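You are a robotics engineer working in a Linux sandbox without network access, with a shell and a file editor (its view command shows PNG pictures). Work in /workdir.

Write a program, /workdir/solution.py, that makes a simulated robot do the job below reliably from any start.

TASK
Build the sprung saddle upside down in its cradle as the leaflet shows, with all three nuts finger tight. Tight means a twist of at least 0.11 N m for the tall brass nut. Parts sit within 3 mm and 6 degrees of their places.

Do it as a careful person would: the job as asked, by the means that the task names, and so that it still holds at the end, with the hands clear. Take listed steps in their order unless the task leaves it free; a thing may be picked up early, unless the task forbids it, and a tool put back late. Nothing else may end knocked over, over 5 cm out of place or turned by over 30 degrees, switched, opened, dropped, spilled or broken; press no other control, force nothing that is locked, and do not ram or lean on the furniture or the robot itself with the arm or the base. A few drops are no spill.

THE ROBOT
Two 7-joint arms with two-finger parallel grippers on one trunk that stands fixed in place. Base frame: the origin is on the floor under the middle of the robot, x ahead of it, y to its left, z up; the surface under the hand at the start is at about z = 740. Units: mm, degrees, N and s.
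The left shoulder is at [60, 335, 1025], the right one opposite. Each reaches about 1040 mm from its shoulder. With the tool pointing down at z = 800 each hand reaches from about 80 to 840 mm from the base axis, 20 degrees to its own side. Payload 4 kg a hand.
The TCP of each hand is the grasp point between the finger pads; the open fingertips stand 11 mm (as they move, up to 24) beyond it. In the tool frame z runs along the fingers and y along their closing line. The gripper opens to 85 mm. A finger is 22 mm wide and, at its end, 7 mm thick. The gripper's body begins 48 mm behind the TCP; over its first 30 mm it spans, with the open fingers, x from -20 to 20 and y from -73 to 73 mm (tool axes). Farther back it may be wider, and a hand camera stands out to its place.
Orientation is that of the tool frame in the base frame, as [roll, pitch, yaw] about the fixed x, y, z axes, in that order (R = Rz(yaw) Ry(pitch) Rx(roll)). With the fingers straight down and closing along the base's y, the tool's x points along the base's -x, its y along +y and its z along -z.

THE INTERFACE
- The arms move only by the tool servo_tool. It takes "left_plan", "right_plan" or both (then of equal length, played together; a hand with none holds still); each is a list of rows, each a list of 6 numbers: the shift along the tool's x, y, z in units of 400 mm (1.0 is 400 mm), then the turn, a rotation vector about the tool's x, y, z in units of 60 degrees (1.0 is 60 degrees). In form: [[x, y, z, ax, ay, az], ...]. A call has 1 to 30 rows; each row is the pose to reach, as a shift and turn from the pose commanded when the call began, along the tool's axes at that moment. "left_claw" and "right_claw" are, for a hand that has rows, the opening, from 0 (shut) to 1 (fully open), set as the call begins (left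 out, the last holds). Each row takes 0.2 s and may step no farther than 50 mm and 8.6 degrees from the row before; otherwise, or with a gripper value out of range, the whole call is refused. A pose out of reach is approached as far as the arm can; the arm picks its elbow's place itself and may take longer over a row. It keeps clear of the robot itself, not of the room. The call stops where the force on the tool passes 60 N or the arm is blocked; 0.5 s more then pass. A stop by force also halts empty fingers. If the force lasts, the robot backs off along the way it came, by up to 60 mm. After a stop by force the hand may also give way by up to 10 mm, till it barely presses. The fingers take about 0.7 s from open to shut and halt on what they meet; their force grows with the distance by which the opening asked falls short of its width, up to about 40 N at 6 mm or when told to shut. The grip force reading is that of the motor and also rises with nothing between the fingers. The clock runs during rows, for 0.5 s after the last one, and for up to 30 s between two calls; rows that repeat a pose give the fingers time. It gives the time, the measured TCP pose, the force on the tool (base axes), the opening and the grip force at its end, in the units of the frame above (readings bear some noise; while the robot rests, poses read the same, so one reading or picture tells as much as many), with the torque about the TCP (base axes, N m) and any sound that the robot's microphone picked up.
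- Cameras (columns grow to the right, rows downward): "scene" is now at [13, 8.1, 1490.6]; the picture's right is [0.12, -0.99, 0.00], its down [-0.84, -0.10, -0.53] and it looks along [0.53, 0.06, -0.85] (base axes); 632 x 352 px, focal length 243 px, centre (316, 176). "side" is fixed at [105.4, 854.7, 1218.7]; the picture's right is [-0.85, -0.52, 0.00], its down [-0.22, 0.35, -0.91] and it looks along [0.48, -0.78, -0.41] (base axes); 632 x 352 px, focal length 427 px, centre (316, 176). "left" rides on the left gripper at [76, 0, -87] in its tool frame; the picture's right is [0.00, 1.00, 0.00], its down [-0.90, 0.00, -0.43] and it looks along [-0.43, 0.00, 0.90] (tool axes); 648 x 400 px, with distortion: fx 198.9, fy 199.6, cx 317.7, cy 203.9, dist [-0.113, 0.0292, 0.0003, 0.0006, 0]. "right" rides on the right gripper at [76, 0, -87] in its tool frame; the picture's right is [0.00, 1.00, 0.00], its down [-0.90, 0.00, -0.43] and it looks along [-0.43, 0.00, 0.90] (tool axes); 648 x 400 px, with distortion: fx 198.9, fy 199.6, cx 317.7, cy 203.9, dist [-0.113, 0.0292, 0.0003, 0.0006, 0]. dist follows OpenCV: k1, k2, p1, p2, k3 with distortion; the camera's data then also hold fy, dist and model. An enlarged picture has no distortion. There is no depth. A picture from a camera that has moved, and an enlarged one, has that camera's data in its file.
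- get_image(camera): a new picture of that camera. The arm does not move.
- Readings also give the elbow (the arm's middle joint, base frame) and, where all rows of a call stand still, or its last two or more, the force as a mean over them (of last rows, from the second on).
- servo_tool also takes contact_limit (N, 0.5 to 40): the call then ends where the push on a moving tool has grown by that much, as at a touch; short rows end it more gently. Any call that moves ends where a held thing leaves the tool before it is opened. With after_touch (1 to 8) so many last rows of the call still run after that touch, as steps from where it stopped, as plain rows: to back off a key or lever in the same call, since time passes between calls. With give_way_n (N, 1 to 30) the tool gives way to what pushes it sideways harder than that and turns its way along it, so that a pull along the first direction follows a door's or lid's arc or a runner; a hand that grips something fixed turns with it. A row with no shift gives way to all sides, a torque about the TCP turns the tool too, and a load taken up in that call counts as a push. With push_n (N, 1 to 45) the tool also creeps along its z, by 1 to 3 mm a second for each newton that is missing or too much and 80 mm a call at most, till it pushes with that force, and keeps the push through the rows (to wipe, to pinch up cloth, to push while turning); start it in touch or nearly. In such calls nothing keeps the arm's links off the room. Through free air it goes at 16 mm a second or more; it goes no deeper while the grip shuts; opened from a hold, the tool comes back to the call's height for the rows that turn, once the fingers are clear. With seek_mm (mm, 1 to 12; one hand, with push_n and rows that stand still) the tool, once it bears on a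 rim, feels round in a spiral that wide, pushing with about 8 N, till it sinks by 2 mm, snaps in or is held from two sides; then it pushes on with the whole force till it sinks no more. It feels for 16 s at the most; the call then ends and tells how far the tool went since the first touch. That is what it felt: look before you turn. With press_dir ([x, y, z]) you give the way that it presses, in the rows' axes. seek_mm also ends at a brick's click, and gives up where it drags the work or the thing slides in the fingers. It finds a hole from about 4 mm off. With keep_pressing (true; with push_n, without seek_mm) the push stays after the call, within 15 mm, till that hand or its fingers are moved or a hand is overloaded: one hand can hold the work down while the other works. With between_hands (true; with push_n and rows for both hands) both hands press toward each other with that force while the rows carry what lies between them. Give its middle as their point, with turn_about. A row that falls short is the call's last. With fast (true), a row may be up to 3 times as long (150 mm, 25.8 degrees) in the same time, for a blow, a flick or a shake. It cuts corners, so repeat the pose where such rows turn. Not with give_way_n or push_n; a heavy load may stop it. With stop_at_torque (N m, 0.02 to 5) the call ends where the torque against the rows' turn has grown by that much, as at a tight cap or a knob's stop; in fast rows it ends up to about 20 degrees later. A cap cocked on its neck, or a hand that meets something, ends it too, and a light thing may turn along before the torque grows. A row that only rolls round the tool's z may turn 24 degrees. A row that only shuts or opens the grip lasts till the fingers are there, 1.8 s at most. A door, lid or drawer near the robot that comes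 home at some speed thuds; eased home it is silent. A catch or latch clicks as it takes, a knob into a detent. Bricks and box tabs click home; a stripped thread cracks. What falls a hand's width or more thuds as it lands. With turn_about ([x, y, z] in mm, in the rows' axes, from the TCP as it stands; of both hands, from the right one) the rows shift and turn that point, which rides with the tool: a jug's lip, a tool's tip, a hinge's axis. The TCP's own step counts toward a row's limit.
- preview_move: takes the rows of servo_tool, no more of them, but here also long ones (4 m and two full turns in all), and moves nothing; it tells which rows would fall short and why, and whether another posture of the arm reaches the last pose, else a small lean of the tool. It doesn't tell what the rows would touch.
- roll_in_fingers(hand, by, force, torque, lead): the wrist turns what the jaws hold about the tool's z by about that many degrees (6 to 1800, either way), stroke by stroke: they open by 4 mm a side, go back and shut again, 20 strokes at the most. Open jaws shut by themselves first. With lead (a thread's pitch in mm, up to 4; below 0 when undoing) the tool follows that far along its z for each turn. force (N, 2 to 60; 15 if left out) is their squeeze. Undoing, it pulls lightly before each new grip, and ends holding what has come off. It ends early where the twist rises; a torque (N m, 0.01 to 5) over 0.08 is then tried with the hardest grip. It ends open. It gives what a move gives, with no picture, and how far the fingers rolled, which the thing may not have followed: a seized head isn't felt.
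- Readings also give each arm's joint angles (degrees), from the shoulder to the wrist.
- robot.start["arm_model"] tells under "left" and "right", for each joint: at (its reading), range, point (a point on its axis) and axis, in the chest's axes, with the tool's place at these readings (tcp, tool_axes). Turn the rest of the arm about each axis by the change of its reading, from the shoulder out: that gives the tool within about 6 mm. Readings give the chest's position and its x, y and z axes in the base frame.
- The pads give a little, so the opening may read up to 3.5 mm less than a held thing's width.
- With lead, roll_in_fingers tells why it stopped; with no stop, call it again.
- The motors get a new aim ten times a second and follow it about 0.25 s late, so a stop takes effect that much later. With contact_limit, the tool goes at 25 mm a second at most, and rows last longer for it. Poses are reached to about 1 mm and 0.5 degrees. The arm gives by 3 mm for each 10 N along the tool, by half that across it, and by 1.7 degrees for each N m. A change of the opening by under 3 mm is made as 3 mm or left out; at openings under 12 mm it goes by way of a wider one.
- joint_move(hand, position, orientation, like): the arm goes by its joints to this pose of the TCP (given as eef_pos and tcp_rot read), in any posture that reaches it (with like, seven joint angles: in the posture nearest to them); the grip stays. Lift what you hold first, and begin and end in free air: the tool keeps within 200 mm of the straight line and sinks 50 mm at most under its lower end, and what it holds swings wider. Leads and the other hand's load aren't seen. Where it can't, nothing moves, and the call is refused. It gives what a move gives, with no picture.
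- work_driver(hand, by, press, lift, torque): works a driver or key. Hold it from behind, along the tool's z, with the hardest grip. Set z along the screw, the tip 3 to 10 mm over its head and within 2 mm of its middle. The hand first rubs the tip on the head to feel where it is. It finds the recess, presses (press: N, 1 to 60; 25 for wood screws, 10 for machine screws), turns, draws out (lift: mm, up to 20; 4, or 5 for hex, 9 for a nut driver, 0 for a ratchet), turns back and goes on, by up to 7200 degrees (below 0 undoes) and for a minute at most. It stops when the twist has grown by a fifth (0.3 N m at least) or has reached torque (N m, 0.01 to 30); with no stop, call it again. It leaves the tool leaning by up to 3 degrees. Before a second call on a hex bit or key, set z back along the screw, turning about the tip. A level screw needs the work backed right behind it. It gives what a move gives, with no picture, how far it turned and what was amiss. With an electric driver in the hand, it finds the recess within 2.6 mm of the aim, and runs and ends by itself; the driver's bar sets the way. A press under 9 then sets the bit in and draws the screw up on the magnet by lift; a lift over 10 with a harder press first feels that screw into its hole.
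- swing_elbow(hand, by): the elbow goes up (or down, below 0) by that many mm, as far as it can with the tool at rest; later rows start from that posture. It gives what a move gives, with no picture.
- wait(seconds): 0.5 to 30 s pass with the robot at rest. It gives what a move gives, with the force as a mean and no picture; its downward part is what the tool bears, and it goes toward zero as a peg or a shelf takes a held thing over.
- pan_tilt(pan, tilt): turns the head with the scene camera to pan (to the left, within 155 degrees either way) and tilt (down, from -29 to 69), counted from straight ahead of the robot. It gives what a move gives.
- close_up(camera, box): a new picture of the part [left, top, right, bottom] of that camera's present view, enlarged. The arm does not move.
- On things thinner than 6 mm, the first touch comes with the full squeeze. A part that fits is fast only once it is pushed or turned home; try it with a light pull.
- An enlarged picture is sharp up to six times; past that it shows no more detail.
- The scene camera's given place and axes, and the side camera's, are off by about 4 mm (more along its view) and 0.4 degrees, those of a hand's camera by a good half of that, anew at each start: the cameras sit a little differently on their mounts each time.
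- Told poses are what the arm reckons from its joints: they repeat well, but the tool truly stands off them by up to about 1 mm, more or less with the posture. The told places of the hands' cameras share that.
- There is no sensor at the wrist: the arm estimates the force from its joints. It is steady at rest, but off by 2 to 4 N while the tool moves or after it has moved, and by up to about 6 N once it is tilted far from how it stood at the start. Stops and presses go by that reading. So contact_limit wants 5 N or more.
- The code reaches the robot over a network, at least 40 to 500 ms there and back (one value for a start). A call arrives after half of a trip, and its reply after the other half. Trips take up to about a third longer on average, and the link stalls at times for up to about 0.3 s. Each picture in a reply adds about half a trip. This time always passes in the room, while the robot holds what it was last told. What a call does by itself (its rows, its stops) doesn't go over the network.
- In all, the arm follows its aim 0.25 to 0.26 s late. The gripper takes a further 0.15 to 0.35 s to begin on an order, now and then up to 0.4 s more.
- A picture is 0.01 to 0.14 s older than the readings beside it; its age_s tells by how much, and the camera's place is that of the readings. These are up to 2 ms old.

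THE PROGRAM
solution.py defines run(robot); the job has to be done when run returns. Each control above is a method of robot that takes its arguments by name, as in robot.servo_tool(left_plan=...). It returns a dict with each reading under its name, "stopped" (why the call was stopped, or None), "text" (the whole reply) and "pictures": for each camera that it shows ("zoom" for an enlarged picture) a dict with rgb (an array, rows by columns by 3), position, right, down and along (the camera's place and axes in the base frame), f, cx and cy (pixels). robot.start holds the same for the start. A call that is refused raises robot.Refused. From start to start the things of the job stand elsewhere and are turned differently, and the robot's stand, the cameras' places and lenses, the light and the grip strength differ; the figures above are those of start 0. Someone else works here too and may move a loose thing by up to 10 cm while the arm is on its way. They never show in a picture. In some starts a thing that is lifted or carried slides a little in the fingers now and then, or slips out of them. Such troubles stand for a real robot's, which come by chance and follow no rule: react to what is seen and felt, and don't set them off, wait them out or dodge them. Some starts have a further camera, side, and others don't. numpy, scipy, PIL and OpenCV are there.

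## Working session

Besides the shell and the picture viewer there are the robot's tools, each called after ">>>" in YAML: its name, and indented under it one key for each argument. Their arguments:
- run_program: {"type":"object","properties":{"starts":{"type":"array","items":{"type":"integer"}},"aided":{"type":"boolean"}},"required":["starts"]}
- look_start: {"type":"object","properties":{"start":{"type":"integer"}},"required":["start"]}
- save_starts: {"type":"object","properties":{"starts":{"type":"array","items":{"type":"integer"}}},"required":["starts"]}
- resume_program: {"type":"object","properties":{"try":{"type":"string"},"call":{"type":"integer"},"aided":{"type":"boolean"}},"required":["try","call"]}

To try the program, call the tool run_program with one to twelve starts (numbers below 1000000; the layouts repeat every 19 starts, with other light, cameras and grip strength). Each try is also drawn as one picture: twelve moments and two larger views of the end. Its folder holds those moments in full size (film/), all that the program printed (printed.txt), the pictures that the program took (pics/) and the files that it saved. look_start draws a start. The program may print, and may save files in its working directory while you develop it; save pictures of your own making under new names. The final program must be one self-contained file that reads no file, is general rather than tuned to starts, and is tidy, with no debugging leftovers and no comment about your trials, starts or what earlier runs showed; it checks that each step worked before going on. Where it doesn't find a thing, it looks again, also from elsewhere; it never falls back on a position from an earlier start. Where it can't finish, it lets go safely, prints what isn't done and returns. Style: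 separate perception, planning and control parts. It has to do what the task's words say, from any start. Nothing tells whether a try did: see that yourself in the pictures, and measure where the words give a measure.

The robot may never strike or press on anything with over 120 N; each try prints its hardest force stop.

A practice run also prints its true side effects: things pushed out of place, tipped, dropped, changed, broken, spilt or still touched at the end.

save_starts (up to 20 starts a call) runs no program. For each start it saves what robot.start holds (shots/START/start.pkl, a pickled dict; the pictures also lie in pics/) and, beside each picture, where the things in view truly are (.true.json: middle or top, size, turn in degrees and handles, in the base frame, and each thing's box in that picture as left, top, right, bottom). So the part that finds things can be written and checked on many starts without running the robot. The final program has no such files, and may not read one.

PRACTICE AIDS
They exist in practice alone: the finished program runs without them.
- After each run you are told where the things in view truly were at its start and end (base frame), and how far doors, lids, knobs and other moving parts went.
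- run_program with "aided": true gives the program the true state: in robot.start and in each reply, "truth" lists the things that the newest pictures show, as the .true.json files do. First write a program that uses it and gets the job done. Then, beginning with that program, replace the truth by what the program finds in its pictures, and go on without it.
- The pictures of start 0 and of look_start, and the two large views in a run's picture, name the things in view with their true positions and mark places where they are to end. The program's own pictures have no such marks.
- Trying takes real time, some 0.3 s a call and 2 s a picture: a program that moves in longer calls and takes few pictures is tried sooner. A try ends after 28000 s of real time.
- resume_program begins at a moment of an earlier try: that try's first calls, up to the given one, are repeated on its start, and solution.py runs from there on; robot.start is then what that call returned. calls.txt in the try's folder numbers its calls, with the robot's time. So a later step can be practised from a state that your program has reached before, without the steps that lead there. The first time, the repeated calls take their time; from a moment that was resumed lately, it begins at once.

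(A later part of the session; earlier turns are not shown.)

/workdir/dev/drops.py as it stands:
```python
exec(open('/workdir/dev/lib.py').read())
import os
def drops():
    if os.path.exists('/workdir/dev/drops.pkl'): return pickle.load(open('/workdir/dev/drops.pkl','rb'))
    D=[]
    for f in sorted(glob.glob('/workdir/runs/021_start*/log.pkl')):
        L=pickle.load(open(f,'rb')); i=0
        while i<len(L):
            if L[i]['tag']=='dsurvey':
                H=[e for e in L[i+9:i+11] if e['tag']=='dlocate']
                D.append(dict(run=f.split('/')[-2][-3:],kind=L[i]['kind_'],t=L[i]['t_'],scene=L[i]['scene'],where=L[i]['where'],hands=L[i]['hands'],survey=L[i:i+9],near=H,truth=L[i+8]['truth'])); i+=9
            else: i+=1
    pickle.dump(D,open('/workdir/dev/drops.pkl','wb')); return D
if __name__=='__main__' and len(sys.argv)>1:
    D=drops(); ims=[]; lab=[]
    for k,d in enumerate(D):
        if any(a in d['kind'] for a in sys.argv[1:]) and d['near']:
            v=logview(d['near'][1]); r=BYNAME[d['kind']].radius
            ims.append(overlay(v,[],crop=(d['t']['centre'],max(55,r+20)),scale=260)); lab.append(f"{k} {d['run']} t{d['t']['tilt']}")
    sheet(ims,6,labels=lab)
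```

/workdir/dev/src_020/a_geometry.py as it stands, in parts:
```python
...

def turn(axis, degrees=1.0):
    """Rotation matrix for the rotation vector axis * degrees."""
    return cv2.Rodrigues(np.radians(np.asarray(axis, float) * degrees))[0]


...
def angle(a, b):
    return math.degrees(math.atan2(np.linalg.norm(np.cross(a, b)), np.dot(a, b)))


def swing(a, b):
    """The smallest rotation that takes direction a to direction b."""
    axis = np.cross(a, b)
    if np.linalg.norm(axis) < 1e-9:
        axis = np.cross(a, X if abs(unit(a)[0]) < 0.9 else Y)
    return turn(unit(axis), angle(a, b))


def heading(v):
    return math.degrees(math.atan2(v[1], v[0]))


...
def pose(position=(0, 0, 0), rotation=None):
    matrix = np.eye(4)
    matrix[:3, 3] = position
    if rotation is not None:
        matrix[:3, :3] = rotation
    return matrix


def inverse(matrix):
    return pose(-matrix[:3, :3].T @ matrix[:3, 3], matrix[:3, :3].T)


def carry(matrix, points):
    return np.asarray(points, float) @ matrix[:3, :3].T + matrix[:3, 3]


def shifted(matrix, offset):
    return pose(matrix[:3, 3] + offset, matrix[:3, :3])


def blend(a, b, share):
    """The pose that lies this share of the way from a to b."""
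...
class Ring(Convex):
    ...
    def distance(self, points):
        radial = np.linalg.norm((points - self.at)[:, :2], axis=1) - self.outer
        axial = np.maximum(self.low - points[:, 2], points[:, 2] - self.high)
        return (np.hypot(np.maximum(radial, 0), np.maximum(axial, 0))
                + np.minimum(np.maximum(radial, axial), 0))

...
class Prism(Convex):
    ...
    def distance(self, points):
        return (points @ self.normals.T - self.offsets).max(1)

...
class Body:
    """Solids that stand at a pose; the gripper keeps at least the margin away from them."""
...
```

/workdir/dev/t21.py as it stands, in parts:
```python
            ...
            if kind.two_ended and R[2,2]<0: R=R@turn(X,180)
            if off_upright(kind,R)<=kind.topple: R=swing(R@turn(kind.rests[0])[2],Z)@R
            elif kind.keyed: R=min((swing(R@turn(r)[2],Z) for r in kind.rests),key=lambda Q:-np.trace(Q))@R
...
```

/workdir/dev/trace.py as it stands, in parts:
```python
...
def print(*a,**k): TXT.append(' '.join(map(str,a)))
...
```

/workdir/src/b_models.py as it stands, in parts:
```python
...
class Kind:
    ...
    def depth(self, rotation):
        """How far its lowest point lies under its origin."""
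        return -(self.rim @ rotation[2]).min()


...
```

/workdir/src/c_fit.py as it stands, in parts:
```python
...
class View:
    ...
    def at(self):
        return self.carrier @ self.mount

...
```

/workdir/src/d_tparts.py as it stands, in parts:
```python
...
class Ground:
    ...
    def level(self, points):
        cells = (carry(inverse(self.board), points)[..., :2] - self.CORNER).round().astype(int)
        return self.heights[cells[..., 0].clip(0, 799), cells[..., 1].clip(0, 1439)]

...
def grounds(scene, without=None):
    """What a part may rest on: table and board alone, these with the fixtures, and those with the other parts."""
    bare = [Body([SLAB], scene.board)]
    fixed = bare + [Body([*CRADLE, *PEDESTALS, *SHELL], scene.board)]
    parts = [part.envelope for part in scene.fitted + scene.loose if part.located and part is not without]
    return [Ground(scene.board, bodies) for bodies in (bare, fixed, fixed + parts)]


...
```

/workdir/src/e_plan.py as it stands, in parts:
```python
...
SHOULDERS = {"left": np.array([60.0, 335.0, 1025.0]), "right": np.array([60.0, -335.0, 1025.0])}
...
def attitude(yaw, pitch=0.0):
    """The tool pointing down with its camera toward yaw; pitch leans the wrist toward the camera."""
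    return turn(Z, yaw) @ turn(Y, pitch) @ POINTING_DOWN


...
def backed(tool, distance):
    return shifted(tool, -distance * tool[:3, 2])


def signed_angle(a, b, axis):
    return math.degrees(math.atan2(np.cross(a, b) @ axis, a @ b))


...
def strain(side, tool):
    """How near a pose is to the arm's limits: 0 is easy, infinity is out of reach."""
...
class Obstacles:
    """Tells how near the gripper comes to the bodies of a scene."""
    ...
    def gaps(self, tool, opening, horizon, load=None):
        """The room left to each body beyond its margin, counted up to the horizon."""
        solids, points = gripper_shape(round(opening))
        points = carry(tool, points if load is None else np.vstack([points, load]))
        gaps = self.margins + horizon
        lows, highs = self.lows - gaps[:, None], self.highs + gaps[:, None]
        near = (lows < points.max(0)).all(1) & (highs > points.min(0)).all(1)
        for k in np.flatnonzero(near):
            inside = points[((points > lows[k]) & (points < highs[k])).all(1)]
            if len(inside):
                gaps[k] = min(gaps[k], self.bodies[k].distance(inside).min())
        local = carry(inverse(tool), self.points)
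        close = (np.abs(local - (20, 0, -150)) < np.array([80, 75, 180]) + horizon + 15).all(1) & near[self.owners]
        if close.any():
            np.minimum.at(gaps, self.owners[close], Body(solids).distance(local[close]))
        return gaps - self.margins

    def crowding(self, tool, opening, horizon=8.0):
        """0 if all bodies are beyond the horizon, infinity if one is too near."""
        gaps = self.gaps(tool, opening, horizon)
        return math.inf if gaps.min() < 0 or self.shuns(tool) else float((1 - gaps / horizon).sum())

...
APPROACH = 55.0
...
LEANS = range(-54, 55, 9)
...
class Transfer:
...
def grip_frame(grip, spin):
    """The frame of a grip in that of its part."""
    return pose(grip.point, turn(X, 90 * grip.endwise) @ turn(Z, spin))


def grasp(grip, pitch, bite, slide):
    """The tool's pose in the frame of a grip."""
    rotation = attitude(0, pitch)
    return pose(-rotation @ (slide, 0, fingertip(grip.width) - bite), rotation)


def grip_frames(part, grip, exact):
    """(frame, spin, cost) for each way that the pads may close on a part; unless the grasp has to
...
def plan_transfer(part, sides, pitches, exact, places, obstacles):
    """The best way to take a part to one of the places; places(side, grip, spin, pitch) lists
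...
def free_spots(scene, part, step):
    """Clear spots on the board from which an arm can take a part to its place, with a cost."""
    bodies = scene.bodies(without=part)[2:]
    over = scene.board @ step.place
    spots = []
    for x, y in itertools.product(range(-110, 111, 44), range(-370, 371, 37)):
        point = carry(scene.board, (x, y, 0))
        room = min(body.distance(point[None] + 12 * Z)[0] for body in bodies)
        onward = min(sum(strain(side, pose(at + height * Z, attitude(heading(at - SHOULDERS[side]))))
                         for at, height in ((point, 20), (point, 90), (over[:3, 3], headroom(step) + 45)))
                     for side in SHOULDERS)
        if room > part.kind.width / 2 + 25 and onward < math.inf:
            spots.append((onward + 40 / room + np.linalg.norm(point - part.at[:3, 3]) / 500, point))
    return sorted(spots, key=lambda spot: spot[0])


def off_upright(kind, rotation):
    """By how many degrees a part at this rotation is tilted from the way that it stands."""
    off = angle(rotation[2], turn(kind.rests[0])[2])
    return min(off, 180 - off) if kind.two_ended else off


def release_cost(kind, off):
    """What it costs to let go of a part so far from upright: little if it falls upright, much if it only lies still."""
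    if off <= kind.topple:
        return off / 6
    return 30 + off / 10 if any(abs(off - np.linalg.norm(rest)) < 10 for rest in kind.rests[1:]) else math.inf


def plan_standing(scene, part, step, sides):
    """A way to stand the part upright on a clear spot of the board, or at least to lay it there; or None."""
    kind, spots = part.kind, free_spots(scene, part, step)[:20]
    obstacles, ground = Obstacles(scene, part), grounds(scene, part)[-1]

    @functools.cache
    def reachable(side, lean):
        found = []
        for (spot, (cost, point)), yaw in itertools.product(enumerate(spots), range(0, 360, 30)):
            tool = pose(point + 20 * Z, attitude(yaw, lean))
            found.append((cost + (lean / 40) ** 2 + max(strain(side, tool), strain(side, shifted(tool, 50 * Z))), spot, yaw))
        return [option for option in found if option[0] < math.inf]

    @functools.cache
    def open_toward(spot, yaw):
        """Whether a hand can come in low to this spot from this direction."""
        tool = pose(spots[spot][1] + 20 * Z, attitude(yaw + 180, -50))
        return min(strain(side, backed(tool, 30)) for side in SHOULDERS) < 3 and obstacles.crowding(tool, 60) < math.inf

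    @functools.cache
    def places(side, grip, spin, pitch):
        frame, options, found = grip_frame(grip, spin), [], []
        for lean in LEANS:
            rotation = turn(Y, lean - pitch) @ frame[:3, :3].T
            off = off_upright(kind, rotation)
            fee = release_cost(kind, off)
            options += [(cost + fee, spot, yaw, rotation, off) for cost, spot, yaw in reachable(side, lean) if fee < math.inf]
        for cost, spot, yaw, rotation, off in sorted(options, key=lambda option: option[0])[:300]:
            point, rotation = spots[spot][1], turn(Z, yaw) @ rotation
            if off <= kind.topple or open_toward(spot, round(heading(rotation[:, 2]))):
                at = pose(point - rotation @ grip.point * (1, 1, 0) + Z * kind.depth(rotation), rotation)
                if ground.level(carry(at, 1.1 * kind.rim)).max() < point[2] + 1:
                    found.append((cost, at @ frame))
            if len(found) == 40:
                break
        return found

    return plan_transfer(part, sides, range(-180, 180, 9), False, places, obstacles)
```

```bash
cd /workdir; python3 - <<'E'
def sub(p,a,b):
    s=open(p).read(); assert a in s,(p,a); open(p,'w').write(s.replace(a,b))
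p='src/a_geometry.py'
sub(p,'''def turn(axis''','''def cross(a, b):
    return np.array([a[1] * b[2] - a[2] * b[1], a[2] * b[0] - a[0] * b[2], a[0] * b[1] - a[1] * b[0]], float)


def turn(axis''')
sub(p,"math.atan2(np.linalg.norm(np.cross(a, b)), np.dot(a, b))","math.atan2(math.hypot(*cross(a, b)), np.dot(a, b))")
sub(p,'''    axis = np.cross(a, b)
    if np.linalg.norm(axis) < 1e-9:
        axis = np.cross(a,''','''    axis = cross(a, b)
    if np.linalg.norm(axis) < 1e-9:
        axis = cross(a,''')
sub(p,"return (points @ self.normals.T - self.offsets).max(1)","return (self.normals @ points.T - self.offsets[:, None]).max(0)")
sub(p,'''        radial = np.linalg.norm((points - self.at)[:, :2], axis=1) - self.outer''','''        radial = np.hypot(points[:, 0] - self.at[0], points[:, 1] - self.at[1]) - self.outer''')
sub(p,'''def carry(matrix, points):
    return np.asarray(points, float) @ matrix[:3, :3].T + matrix[:3, 3]
''','''def carry(matrix, points):
    return np.asarray(points, float) @ matrix[:3, :3].T + matrix[:3, 3]


def within(points, low, high):
    """Which points lie in the box between two corners."""
    x, y, z = points.T
    return (x > low[0]) & (x < high[0]) & (y > low[1]) & (y < high[1]) & (z > low[2]) & (z < high[2])
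''')
p='src/e_plan.py'
s=open(p).read().replace('np.cross(','cross('); open(p,'w').write(s)
sub(p,"inside = points[((points > lows[k]) & (points < highs[k])).all(1)]","inside = points[within(points, lows[k], highs[k])]")
sub(p,"near = (lows < points.max(0)).all(1) & (highs > points.min(0)).all(1)","near = (lows < [axis.max() for axis in points.T]).all(1) & (highs > [axis.min() for axis in points.T]).all(1)")
sub(p,'''        local = carry(inverse(tool), self.points)
        close = (np.abs(local - (20, 0, -150)) < np.array([80, 75, 180]) + horizon + 15).all(1) & near[self.owners]
        if close.any():
            np.minimum.at(gaps, self.owners[close], Body(solids).distance(local[close]))
''','''        mine = near[self.owners]
        local = carry(inverse(tool), self.points[mine])
        close = within(local, np.array([-75, -90, -345]) - horizon, np.array([115, 90, 45]) + horizon)
        if close.any():
            np.minimum.at(gaps, self.owners[mine][close], Body(solids).distance(local[close]))
''')
sub(p,"tool = pose(spots[spot][1] + 20 * Z, attitude(yaw + 180, -50))","tool = pose(spots[spot][1] + 26 * Z, attitude(yaw + 180, -50))")
E
cd dev; (python3 t21.py 1 seat:1 cap:1 > o1.txt &  python3 -m cProfile -o prof.out t21.py 2 bracket:2 bracket:3 nut:1 > o2.txt; wait); cat o1.txt o2.txt; python3 -c "
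import pstats; pstats.Stats('prof.out').sort_stats('cumtime').print_stats(22)" | cut -c1-150 | tail -22
```

```text
seat t180 [-121.  386.    4.] | 2s l g0 c25.0 54/54 t72 d0 | fit l c7.4
seat t180 [-26. 282.   4.] | 2s r g0 c25.5 54/54 t72 d0 | fit r c7.5
seat t180 [-161.  218.    4.] | 2s l g0 c31.0 54/54 t72 d0 | fit l c7.4
seat t180 [-124.  -83.    4.] | 2s r g0 c56.7 9/0 t171 d0 | 2s r g0 c37.0 54/54 t72 d6 | fit l c10.5
cap t180 [157. 193.   4.] | 2s r g0 c29.2 54/54 t72 d0 | fit r c3.1
cap t180 [ -76. -292.    3.] | 2s r g0 c52.7 0/9 t171 d0 | 2s r g0 c52.4 0/9 t171 d0 | 2s r g0 c52.4 0/9 t171 d0 | 2s r g0 c52.4 0/9 t171 d0
cap t180 [-131.  106.    3.] | 2s r g0 c30.6 54/54 t72 d0 | fit r c3.7
cap t180 [-157.   25.    3.] | 2s l g0 c52.9 0/9 t171 d0 | 2s l g0 c52.5 0/9 t171 d0 | 2s l g0 c52.5 0/9 t171 d0 | 2s l g0 c52.5 0/9 t171 d0
bracket t112 [-106. -383.    5.] | 1s r g1 c42.0 5/36 t81 d0 | 3s l g1 c12.6 40/54 t18 d0 | fit r c2.8
bracket t112 [-119.  -58.    5.] | 2s r g1 c42.8 4/27 t81 d0 | 3s l g1 c12.6 40/54 t18 d0 | fit r c2.8
bracket t112 [-106. -132.    5.] | 2s r g1 c42.8 4/27 t81 d0 | 3s l g1 c12.6 40/54 t18 d0 | fit r c2.7
bracket t112 [133. 237.   5.] | 5s l g1 c14.7 40/54 t18 d0 | fit l c2.3
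bracket t180 [-134. -340.   17.] | 3s r g1 c46.6 45/54 t81 d0 | 2s r g1 c12.4 40/54 t18 d0 | fit r c0.9
bracket t180 [131. 155.  17.] | 2s l g0 c46.4 54/45 t81 d0 | fit l c1.0
bracket t180 [ 32. 311.  17.] | 5s l g1 c47.0 45/54 t81 d0 | 2s l g1 c13.5 40/54 t18 d0 | fit l c2.7
bracket t180 [133.  98.  17.] | 3s l g0 c46.1 18/54 t108 d0 | 3s l g0 c46.3 9/54 t117 d0 | 3s l g0 c46.3 9/54 t117 d0 | 3s l g0 c46.3 9/54 t117 d0
nut t90 [   8. -244.    8.] | 12s r g0 c12.2 36/36 t162 d2 | fit r c2.9
nut t90 [-15. 342.   8.] | 6s l g0 c12.4 36/36 t18 d2 | fit l c3.0
nut t90 [-103. -282.    8.] | 12s l g0 c13.0 36/36 t18 d2 | fit l c3.2
nut t90 [  35. -333.    8.] | 8s r g0 c12.4 27/45 t18 d0 | fit r c3.2
       20    0.003    0.000   80.482    4.024 /workdir/src/e_plan.py:374(plan_standing)
       47    0.029    0.001   75.336    1.603 /workdir/src/e_plan.py:276(plan_transfer)
    49592    0.157    0.000   41.354    0.001 /workdir/src/e_plan.py:121(crowding)
    49592    7.159    0.000   41.027    0.001 /workdir/src/e_plan.py:103(gaps)
      516    0.200    0.000   39.332    0.076 /workdir/src/e_plan.py:279(best_put)
       47    0.170    0.004   32.965    0.701 /workdir/src/e_plan.py:258(pick_options)
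     1024    1.505    0.001   31.091    0.030 /workdir/src/e_plan.py:393(places)
   382287    1.181    0.000   23.494    0.000 /workdir/src/a_geometry.py:260(distance)
      494    0.657    0.001   23.124    0.047 /workdir/src/e_plan.py:379(reachable)
   271544    0.907    0.000   22.121    0.000 /workdir/src/e_plan.py:47(strain)
   271544    2.826    0.000   20.277    0.000 /workdir/src/e_plan.py:34(posture)
  1103066    2.954    0.000    8.461    0.000 /workdir/src/a_geometry.py:19(unit)
   597925    7.693    0.000    7.693    0.000 /workdir/src/a_geometry.py:73(within)
   965631    1.993    0.000    7.509    0.000 /workdir/src/a_geometry.py:28(turn)
543140/515486    0.157    0.000    7.404    0.000 {built-in method builtins.min}
   859199    4.974    0.000    7.301    0.000 /workdir/src/a_geometry.py:176(distance)
  3311819    6.234    0.000    6.234    0.000 {method 'reduce' of 'numpy.ufunc' objects}
   363626    5.948    0.000    5.948    0.000 /workdir/src/a_geometry.py:125(distance)
   965631    5.348    0.000    5.348    0.000 {Rodrigues}
```

```bash
cd /workdir; python3 - <<'E'
def sub(p,a,b):
    s=open(p).read(); assert a in s,(p,a); open(p,'w').write(s.replace(a,b))
p='src/e_plan.py'
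s=open(p).read(); a=s.index('def off_upright('); b=s.index('def plan_standing(')
s=s[:a]+'''def release(kind, rotation):
    """Whether a part that is let go at this rotation falls upright, and the cost: high if it
    only lies still, infinite if it may tumble."""
    offs = [angle(rotation[2], turn(rest)[2]) if kind.keyed else abs(angle(rotation[2], Z) - np.linalg.norm(rest))
            for rest in kind.rests]
    off = min(offs[0], 180 - offs[0]) if kind.two_ended else offs[0]
    if off <= kind.topple:
        return True, off / 6
    return False, min(25 + 8 * rank + off / 6 if off < 10 else math.inf for rank, off in enumerate(offs))


'''+s[b:]
open(p,'w').write(s)
sub(p,'''            off = off_upright(kind, rotation)
            fee = release_cost(kind, off)
            options += [(cost + fee, spot, yaw, rotation, off) for cost, spot, yaw in reachable(side, lean) if fee < math.inf]
        for cost, spot, yaw, rotation, off in sorted''','''            upright, fee = release(kind, rotation)
            if fee < math.inf:
                options += [(cost + fee, spot, yaw, rotation, upright) for cost, spot, yaw in reachable(side, lean)]
        for cost, spot, yaw, rotation, upright in sorted''')
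sub(p,"if off <= kind.topple or open_toward","if upright or open_toward")
E
cd dev; sed -i 's/if off_upright(kind,R)<=kind.topple/if release(kind,R)[0]/' t21.py
cat >> t21.py <<'E'
        if 'fit' not in line and kind.topple>70:
            ob=Obstacles(sc,p); g0=kind.grips[0]
            print('  loose',[(q.kind.name[-4:],carry(inverse(sc.board),q.middle)[:2].round().tolist()) for q in sc.loose],'spots',[carry(inverse(sc.board),s[1])[:2].round().tolist() for s in free_spots(sc,p,step)[:20]])
            for side in SHOULDERS:
              for pitch in (126,-126):
                T=[fr@grasp(g0,pitch,g0.bites[-1],s) for fr,_,_ in grip_frames(p,g0,False) for s in (10,-10)]
                print('  ',side,pitch,'reach',sum(max(strain(side,t),strain(side,backed(t,55)))<1e9 for t in T),'clear',sum(ob.crowding(t,46)<1e9 for t in T),'both',sum(ob.crowding(t,46)+max(strain(side,t),strain(side,backed(t,55)))<1e9 for t in T))
              print('   puts',[sum(ob.crowding(t,46)+strain(side,t)+strain(side,shifted(t,50*Z))<1e9 for _,pt in sp for yaw in range(0,360,30) for t in [pose(pt+33*Z,attitude(yaw,54))]) for sp in (free_spots(sc,p,step)[:20],free_spots(sc,p,step))])
E
python3 t21.py 1 seat:1 cap:1 | tail -22 | cut -c1-500
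```

```text
seat t180 [-121.  386.    4.] | 1s l g0 c25.0 54/54 t72 d0 | fit l c7.4
seat t180 [-26. 282.   4.] | 2s r g0 c25.5 54/54 t72 d0 | fit r c7.5
seat t180 [-161.  218.    4.] | 2s l g0 c31.0 54/54 t72 d0 | fit l c7.4
seat t180 [-124.  -83.    4.] | 2s r g0 c43.0 9/9 t180 d0 | 2s r g0 c36.9 54/54 t72 d6 | fit l c10.5
cap t180 [157. 193.   4.] | 2s r g0 c29.2 54/54 t72 d0 | fit r c3.1
cap t180 [ -76. -292.    3.] | 2s r g0 c38.8 0/0 t180 d0 | 2s r g0 c38.7 0/0 t180 d0 | 2s r g0 c38.7 0/0 t180 d0 | 2s r g0 c38.7 0/0 t180 d0
  loose [('rame', [-25.0, 245.0]), ('cket', [-20.0, 385.0]), ('bush', [188.0, -447.0]), ('nut', [-178.0, -233.0]), ('nut', [-42.0, -468.0]), ('nut', [141.0, -356.0]), (' cap', [-66.0, -296.0])] spots [[-66.0, -296.0], [-66.0, -259.0], [-66.0, -333.0], [-22.0, -370.0], [-66.0, -222.0], [-66.0, -370.0], [22.0, -370.0], [-22.0, -333.0], [-110.0, -185.0], [-66.0, -185.0], [-22.0, -259.0], [66.0, -370.0], [-110.0, -222.0], [-110.0, -148.0], [66.0, -333.0], [-110.0, -333.0], [-110.0, 37.0], [-110.0, -
   left 126 reach 6 clear 24 both 3
   left -126 reach 6 clear 0 both 0
   puts [np.int64(0), np.int64(6)]
   right 126 reach 0 clear 24 both 0
   right -126 reach 30 clear 0 both 0
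   puts [np.int64(28), np.int64(32)]
cap t180 [-131.  106.    3.] | 2s r g0 c30.6 54/54 t72 d0 | fit r c3.7
cap t180 [-157.   25.    3.] | 2s l g0 c38.6 0/0 t180 d0 | 2s l g0 c38.5 0/0 t180 d0 | 2s l g0 c38.5 0/0 t180 d0 | 2s l g0 c38.5 0/0 t180 d0
  loose [('bush', [-106.0, -99.0]), ('nut', [124.0, -393.0]), ('nut', [71.0, -160.0]), ('nut', [147.0, -219.0]), (' cap', [-110.0, 74.0])] spots [[-110.0, 74.0], [-110.0, 111.0], [-110.0, 37.0], [-110.0, 148.0], [-66.0, 74.0], [-110.0, 0.0], [-66.0, 37.0], [-66.0, 111.0], [-66.0, 185.0], [-22.0, 222.0], [-66.0, 148.0], [-22.0, 259.0], [-110.0, -222.0], [-22.0, 296.0], [-110.0, -259.0], [-110.0, 185.0], [-110.0, -296.0], [-110.0, -185.0], [-110.0, -333.0], [-66.0, -222.0]]
   left 126 reach 0 clear 17 both 0
   left -126 reach 23 clear 5 both 0
   puts [np.int64(13), np.int64(23)]
   right 126 reach 7 clear 17 both 0
   right -126 reach 8 clear 5 both 0
   puts [np.int64(11), np.int64(42)]
```

```bash
cd /workdir; python3 - <<'E'
def sub(p,a,b):
    s=open(p).read(); assert a in s,(p,a); open(p,'w').write(s.replace(a,b))
p='src/e_plan.py'
sub(p,'''    def open_toward(spot, yaw):
        """Whether a hand can come in low to this spot from this direction."""
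        tool = pose(spots[spot][1] + 26 * Z, attitude(yaw + 180, -50))
        return min(strain(side, backed(tool, 30)) for side in SHOULDERS) < 3 and obstacles.crowding(tool, 60) < math.inf
''','''    def open_toward(spot, yaw):
        """Whether a hand can later come in low enough from this direction to stand the part up."""
        rotations = [attitude(yaw + 180, -54)] + [attitude(yaw, 42)] * (kind.topple < 45)
        return any(obstacles.crowding(tool, 60) < math.inf and
                   min(strain(side, tool) + strain(side, backed(tool, APPROACH)) for side in SHOULDERS) < 5
                   for tool in (pose(spots[spot][1] + 22 * Z, rotation) for rotation in rotations))
''')
sub(p,"round(heading(rotation[:, 2]))","round(heading(rotation @ (0.01, 0, 1)))")
sub(p,"free_spots(scene, part, step)[:20]","free_spots(scene, part, step)[:50]")
sub(p,"key=lambda option: option[0])[:300]:","key=lambda option: option[0])[:600]:")
E
cd dev; (python3 t21.py 1 seat:1 cap:1 cap:1 > o1.txt &  python3 t21.py 2 bracket:2 bracket:3 bracket:1 > o2.txt; wait); cat o1.txt o2.txt | cut -c1-250
```

```text
seat t180 [-121.  386.    4.] | 2s l g0 c25.0 54/54 t72 d0 | fit l c7.4
seat t180 [-26. 282.   4.] | 2s r g0 c25.5 54/54 t72 d0 | fit r c7.5
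seat t180 [-161.  218.    4.] | 3s l g0 c31.0 54/54 t72 d0 | fit l c7.4
seat t180 [-124.  -83.    4.] | NONE
  loose [(' cap', [30.0, -285.0]), (' cap', [100.0, -285.0]), ('rame', [-25.0, 245.0]), ('ring', [113.0, -371.0]), ('ring', [-97.0, -212.0]), ('bush', [9.0, -390.0]), ('nut', [-140.0, -348.0]), ('nut', [279.0, -353.0]), ('nut', [-106.0, -424.0]), ('s
   left 126 reach 6 clear 12 both 0
   left -126 reach 10 clear 9 both 0
   puts [8, 8]
   right 126 reach 0 clear 12 both 0
   right -126 reach 22 clear 9 both 0
   puts [np.int64(1), np.int64(1)]
cap t180 [157. 193.   4.] | 2s r g0 c29.2 54/54 t72 d0 | fit r c3.1
cap t180 [ -76. -292.    3.] | 3s r g0 c39.2 0/0 t180 d0 | 3s r g0 c38.8 0/0 t180 d0 | 3s r g0 c38.8 0/0 t180 d0 | 3s r g0 c38.8 0/0 t180 d0
  loose [('rame', [-25.0, 245.0]), ('cket', [-20.0, 385.0]), ('bush', [188.0, -447.0]), ('nut', [-178.0, -233.0]), ('nut', [-42.0, -468.0]), ('nut', [141.0, -356.0]), (' cap', [22.0, -370.0])] spots [[22.0, -370.0], [-22.0, -370.0], [-66.0, -333.0], 
   left 126 reach 6 clear 23 both 3
   left -126 reach 6 clear 0 both 0
   puts [np.int64(0), np.int64(6)]
   right 126 reach 0 clear 23 both 0
   right -126 reach 20 clear 0 both 0
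   puts [np.int64(31), np.int64(32)]
cap t180 [-131.  106.    3.] | 2s r g0 c30.6 54/54 t72 d0 | fit r c3.7
cap t180 [-157.   25.    3.] | 3s l g0 c39.3 0/0 t180 d0 | 3s l g0 c38.8 0/0 t180 d0 | 3s l g0 c38.8 0/0 t180 d0 | 3s l g0 c38.8 0/0 t180 d0
  loose [('bush', [-106.0, -99.0]), ('nut', [124.0, -393.0]), ('nut', [71.0, -160.0]), ('nut', [147.0, -219.0]), (' cap', [-22.0, 222.0])] spots [[-22.0, 222.0], [-22.0, 259.0], [-110.0, 111.0], [-22.0, 296.0], [-110.0, 148.0], [-66.0, 185.0], [-110.
   left 126 reach 0 clear 14 both 0
   left -126 reach 22 clear 0 both 0
   puts [np.int64(23), np.int64(23)]
   right 126 reach 6 clear 14 both 0
   right -126 reach 6 clear 0 both 0
   puts [np.int64(1), np.int64(42)]
cap t180 [116.   8.   4.] | 5s l g0 c40.1 0/0 t180 d0 | 2s l g0 c30.8 54/54 t72 d0 | fit l c3.1
cap t180 [109. 158.   4.] | 3s l g0 c39.1 0/0 t180 d0 | 2s r g0 c31.0 54/54 t72 d0 | fit r c3.1
cap t180 [-142.  305.    4.] | 3s l g0 c41.6 0/0 t180 d0 | 2s l g0 c30.4 54/54 t72 d0 | fit l c3.1
cap t180 [-97. 120.   4.] | 3s l g0 c39.6 0/0 t180 d0 | 2s l g0 c30.4 54/54 t72 d0 | fit l c3.1
bracket t112 [-106. -383.    5.] | 2s r g1 c45.9 5/0 t117 d0 | 3s r g1 c13.6 40/54 t18 d0 | fit r c0.9
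bracket t112 [-119.  -58.    5.] | 4s r g1 c46.5 4/0 t108 d0 | 3s r g1 c14.0 40/54 t18 d0 | fit r c0.9
bracket t112 [-106. -132.    5.] | 4s r g1 c46.5 4/0 t108 d0 | 4s r g1 c14.7 40/54 t18 d0 | fit l c0.9
bracket t112 [133. 237.   5.] | 5s r g1 c14.0 40/54 t18 d0 | fit r c0.8
bracket t180 [-134. -340.   17.] | 6s r g1 c47.3 54/27 t99 d0 | 3s l g1 c8.9 45/45 t0 d0 | fit r c0.9
bracket t180 [131. 155.  17.] | 4s l g1 c47.9 27/54 t99 d6 | 3s l g1 c10.0 45/45 t0 d0 | fit l c0.8
bracket t180 [ 32. 311.  17.] | 5s l g1 c44.7 36/54 t90 d0 | 3s l g1 c9.9 45/45 t0 d0 | fit l c0.8
bracket t180 [133.  98.  17.] | 8s l g1 c43.9 36/45 t99 d0 | 4s r g1 c10.0 45/45 t0 d0 | fit l c2.6
bracket t90 [   8. -244.   12.] | 5s l g1 c9.7 27/54 t9 d0 | fit l c0.8
bracket t90 [-157.  174.   12.] | 5s r g1 c9.1 45/45 t0 d0 | fit l c2.5
bracket t90 [161.  79.  11.] | 4s r g1 c9.9 27/54 t9 d0 | fit r c2.4
bracket t90 [ -32. -261.   11.] | 4s l g1 c11.5 27/54 t9 d0 | fit r c0.8
```

```bash
cd /workdir; python3 - <<'E'
def sub(p,a,b):
    s=open(p).read(); assert a in s,(p,a); open(p,'w').write(s.replace(a,b))
p='src/e_plan.py'
s=open(p).read(); a=s.index('def plan_standing(')
s=s[:a]+'''def plan_standing(scene, part, step, sides):
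    """A way to stand the part upright on a clear spot of the board, or at least to lay it there; or None."""
    kind, spots = part.kind, free_spots(scene, part, step)
    obstacles, ground = Obstacles(scene, part), grounds(scene, part)[-1]

    def tool_over(spot, yaw, lean, height):
        return pose(spots[spot][1] + height * Z, attitude(yaw, lean))

    @functools.cache
    def has_room(spot, yaw, lean):
        return obstacles.crowding(tool_over(spot, yaw, lean, 34), kind.width) < math.inf

    @functools.cache
    def stations(side, lean):
        """(cost, spot, yaw) where the hand gets down to the board at this lean."""
        found = sorted((cost + (lean / 40) ** 2 + max(strain(side, tool_over(spot, yaw, lean, z)) for z in (20, 70)), spot, yaw)
                       for (spot, (cost, _)), yaw in itertools.product(enumerate(spots), range(0, 360, 30)))
        return list(itertools.islice(((cost, spot, yaw) for cost, spot, yaw in found
                                      if cost < math.inf and has_room(spot, yaw, lean)), 100))

    @functools.cache
    def open_toward(spot, yaw):
        """Whether a hand can later come in low enough from this direction to stand the part up."""
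        tools = [tool_over(spot, yaw + 180, -54, 22)] + [tool_over(spot, yaw, 42, 22)] * (kind.topple < 45)
        return any(min(strain(side, tool) + strain(side, backed(tool, APPROACH)) for side in SHOULDERS) < 5
                   and obstacles.crowding(tool, 60) < math.inf for tool in tools)

    @functools.cache
    def places(side, grip, spin, pitch):
        frame, options, found = grip_frame(grip, spin), [], []
        for lean in LEANS:
            rotation = turn(Y, lean - pitch) @ frame[:3, :3].T
            upright, fee = release(kind, rotation)
            if fee < math.inf:
                options += [(cost + fee, spot, yaw, rotation, upright) for cost, spot, yaw in stations(side, lean)]
        for cost, spot, yaw, rotation, upright in sorted(options, key=lambda option: option[0]):
            point, rotation = spots[spot][1], turn(Z, yaw) @ rotation
            if upright or open_toward(spot, round(heading(rotation @ (0.01, 0, 1)))):
                at = pose(point - rotation @ grip.point * (1, 1, 0) + Z * kind.depth(rotation), rotation)
                if ground.level(carry(at, 1.1 * kind.rim)).max() < point[2] + 1:
                    found.append((cost, at @ frame))
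            if len(found) == 30:
                break
        return found

    return plan_transfer(part, sides, range(-180, 180, 9), False, places, obstacles)
'''
open(p,'w').write(s)
sub(p,"    return sorted(spots, key=lambda spot: spot[0])","    return spots")
E
cd dev; (python3 t21.py 1 seat:1 cap:1 cap:1 seat:1 > o1.txt &  python3 t21.py 2 bracket:2 nut:1 bush:1 > o2.txt; wait); cat o1.txt o2.txt | cut -c1-250
```

```text
seat t180 [-121.  386.    4.] | 3s l g0 c25.0 54/54 t72 d0 | fit l c7.4
seat t180 [-26. 282.   4.] | 3s r g0 c25.5 54/54 t72 d0 | fit r c7.5
seat t180 [-161.  218.    4.] | 3s r g0 c27.5 54/54 t72 d0 | fit r c7.9
seat t180 [-124.  -83.    4.] | NONE
  loose [(' cap', [30.0, -285.0]), (' cap', [100.0, -285.0]), ('rame', [-25.0, 245.0]), ('ring', [113.0, -371.0]), ('ring', [-97.0, -212.0]), ('bush', [9.0, -390.0]), ('nut', [-140.0, -348.0]), ('nut', [279.0, -353.0]), ('nut', [-106.0, -424.0]), ('s
   left 126 reach 6 clear 12 both 0
   left -126 reach 10 clear 9 both 0
   puts [8, 8]
   right 126 reach 0 clear 12 both 0
   right -126 reach 22 clear 9 both 0
   puts [np.int64(1), np.int64(1)]
cap t180 [157. 193.   4.] | 3s r g0 c29.2 54/54 t72 d0 | fit r c3.1
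cap t180 [ -76. -292.    3.] | 3s l g0 c30.1 54/54 t72 d0 | fit l c3.1
cap t180 [-131.  106.    3.] | 3s r g0 c30.6 54/54 t72 d0 | fit r c3.7
cap t180 [-157.   25.    3.] | 4s l g0 c39.3 0/0 t180 d0 | 4s l g0 c38.8 0/0 t180 d0 | 4s l g0 c38.8 0/0 t180 d0 | 4s l g0 c38.8 0/0 t180 d0
  loose [('bush', [-106.0, -99.0]), ('nut', [124.0, -393.0]), ('nut', [71.0, -160.0]), ('nut', [147.0, -219.0]), (' cap', [-22.0, 222.0])] spots [[-110.0, -370.0], [-110.0, -333.0], [-110.0, -296.0], [-110.0, -259.0], [-110.0, -222.0], [-110.0, -185.
   left 126 reach 0 clear 14 both 0
   left -126 reach 22 clear 0 both 0
   puts [np.int64(13), np.int64(23)]
   right 126 reach 6 clear 14 both 0
   right -126 reach 6 clear 0 both 0
   puts [np.int64(26), np.int64(42)]
cap t180 [116.   8.   4.] | 4s l g0 c32.3 54/54 t72 d0 | fit l c3.1
cap t180 [109. 158.   4.] | 4s l g0 c39.1 0/0 t180 d0 | 3s r g0 c31.0 54/54 t72 d0 | fit r c3.1
cap t180 [-142.  305.    4.] | 4s l g0 c41.6 0/0 t180 d0 | 3s l g0 c30.4 54/54 t72 d0 | fit l c3.1
cap t180 [-97. 120.   4.] | 4s l g0 c39.6 0/0 t180 d0 | 3s l g0 c30.4 54/54 t72 d0 | fit l c3.1
seat t180 [-119.  -15.    4.] | 3s l g0 c38.3 9/9 t180 d0 | 3s l g0 c26.5 54/54 t72 d0 | fit l c7.4
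seat t180 [-162.  149.    4.] | 3s r g0 c25.3 54/54 t72 d0 | fit r c7.4
seat t180 [131. 138.   4.] | 3s r g0 c27.8 54/54 t72 d0 | fit r c7.4
seat t180 [  91. -248.    4.] | 3s r g0 c25.6 54/54 t72 d0 | fit r c7.4
bracket t112 [-106. -383.    5.] | 3s r g1 c45.9 5/0 t117 d0 | 5s r g1 c13.6 40/54 t18 d0 | fit r c0.9
bracket t112 [-119.  -58.    5.] | 6s r g1 c46.5 4/0 t108 d0 | 6s r g1 c14.0 40/54 t18 d0 | fit r c0.9
bracket t112 [-106. -132.    5.] | 6s r g1 c46.5 4/0 t108 d0 | 6s r g1 c14.7 40/54 t18 d0 | fit l c0.9
bracket t112 [133. 237.   5.] | 6s r g1 c14.0 40/54 t18 d0 | fit r c0.8
nut t90 [-10. 167.   8.] | 9s l g0 c13.2 18/54 t162 d2 | fit l c2.9
nut t90 [-134. -256.    8.] | 9s r g0 c12.7 36/36 t18 d2 | fit l c2.9
nut t90 [119. 124.   8.] | 9s l g0 c13.5 18/54 t18 d4 | fit l c3.0
nut t90 [133.  98.   8.] | 7s l g0 c11.9 27/45 t162 d4 | fit l c3.0
bush t90 [   8. -244.   11.] | 7s l g0 c9.0 36/45 t9 d0 | fit l c1.9
bush t90 [-15. 342.  11.] | 7s l g0 c9.3 36/54 t0 d0 | fit l c1.9
bush t90 [-103. -282.   11.] | 8s r g0 c10.0 36/36 t18 d0 | fit l c1.9
bush t90 [  35. -333.   11.] | 8s r g0 c9.5 36/45 t9 d0 | fit l c1.9
```

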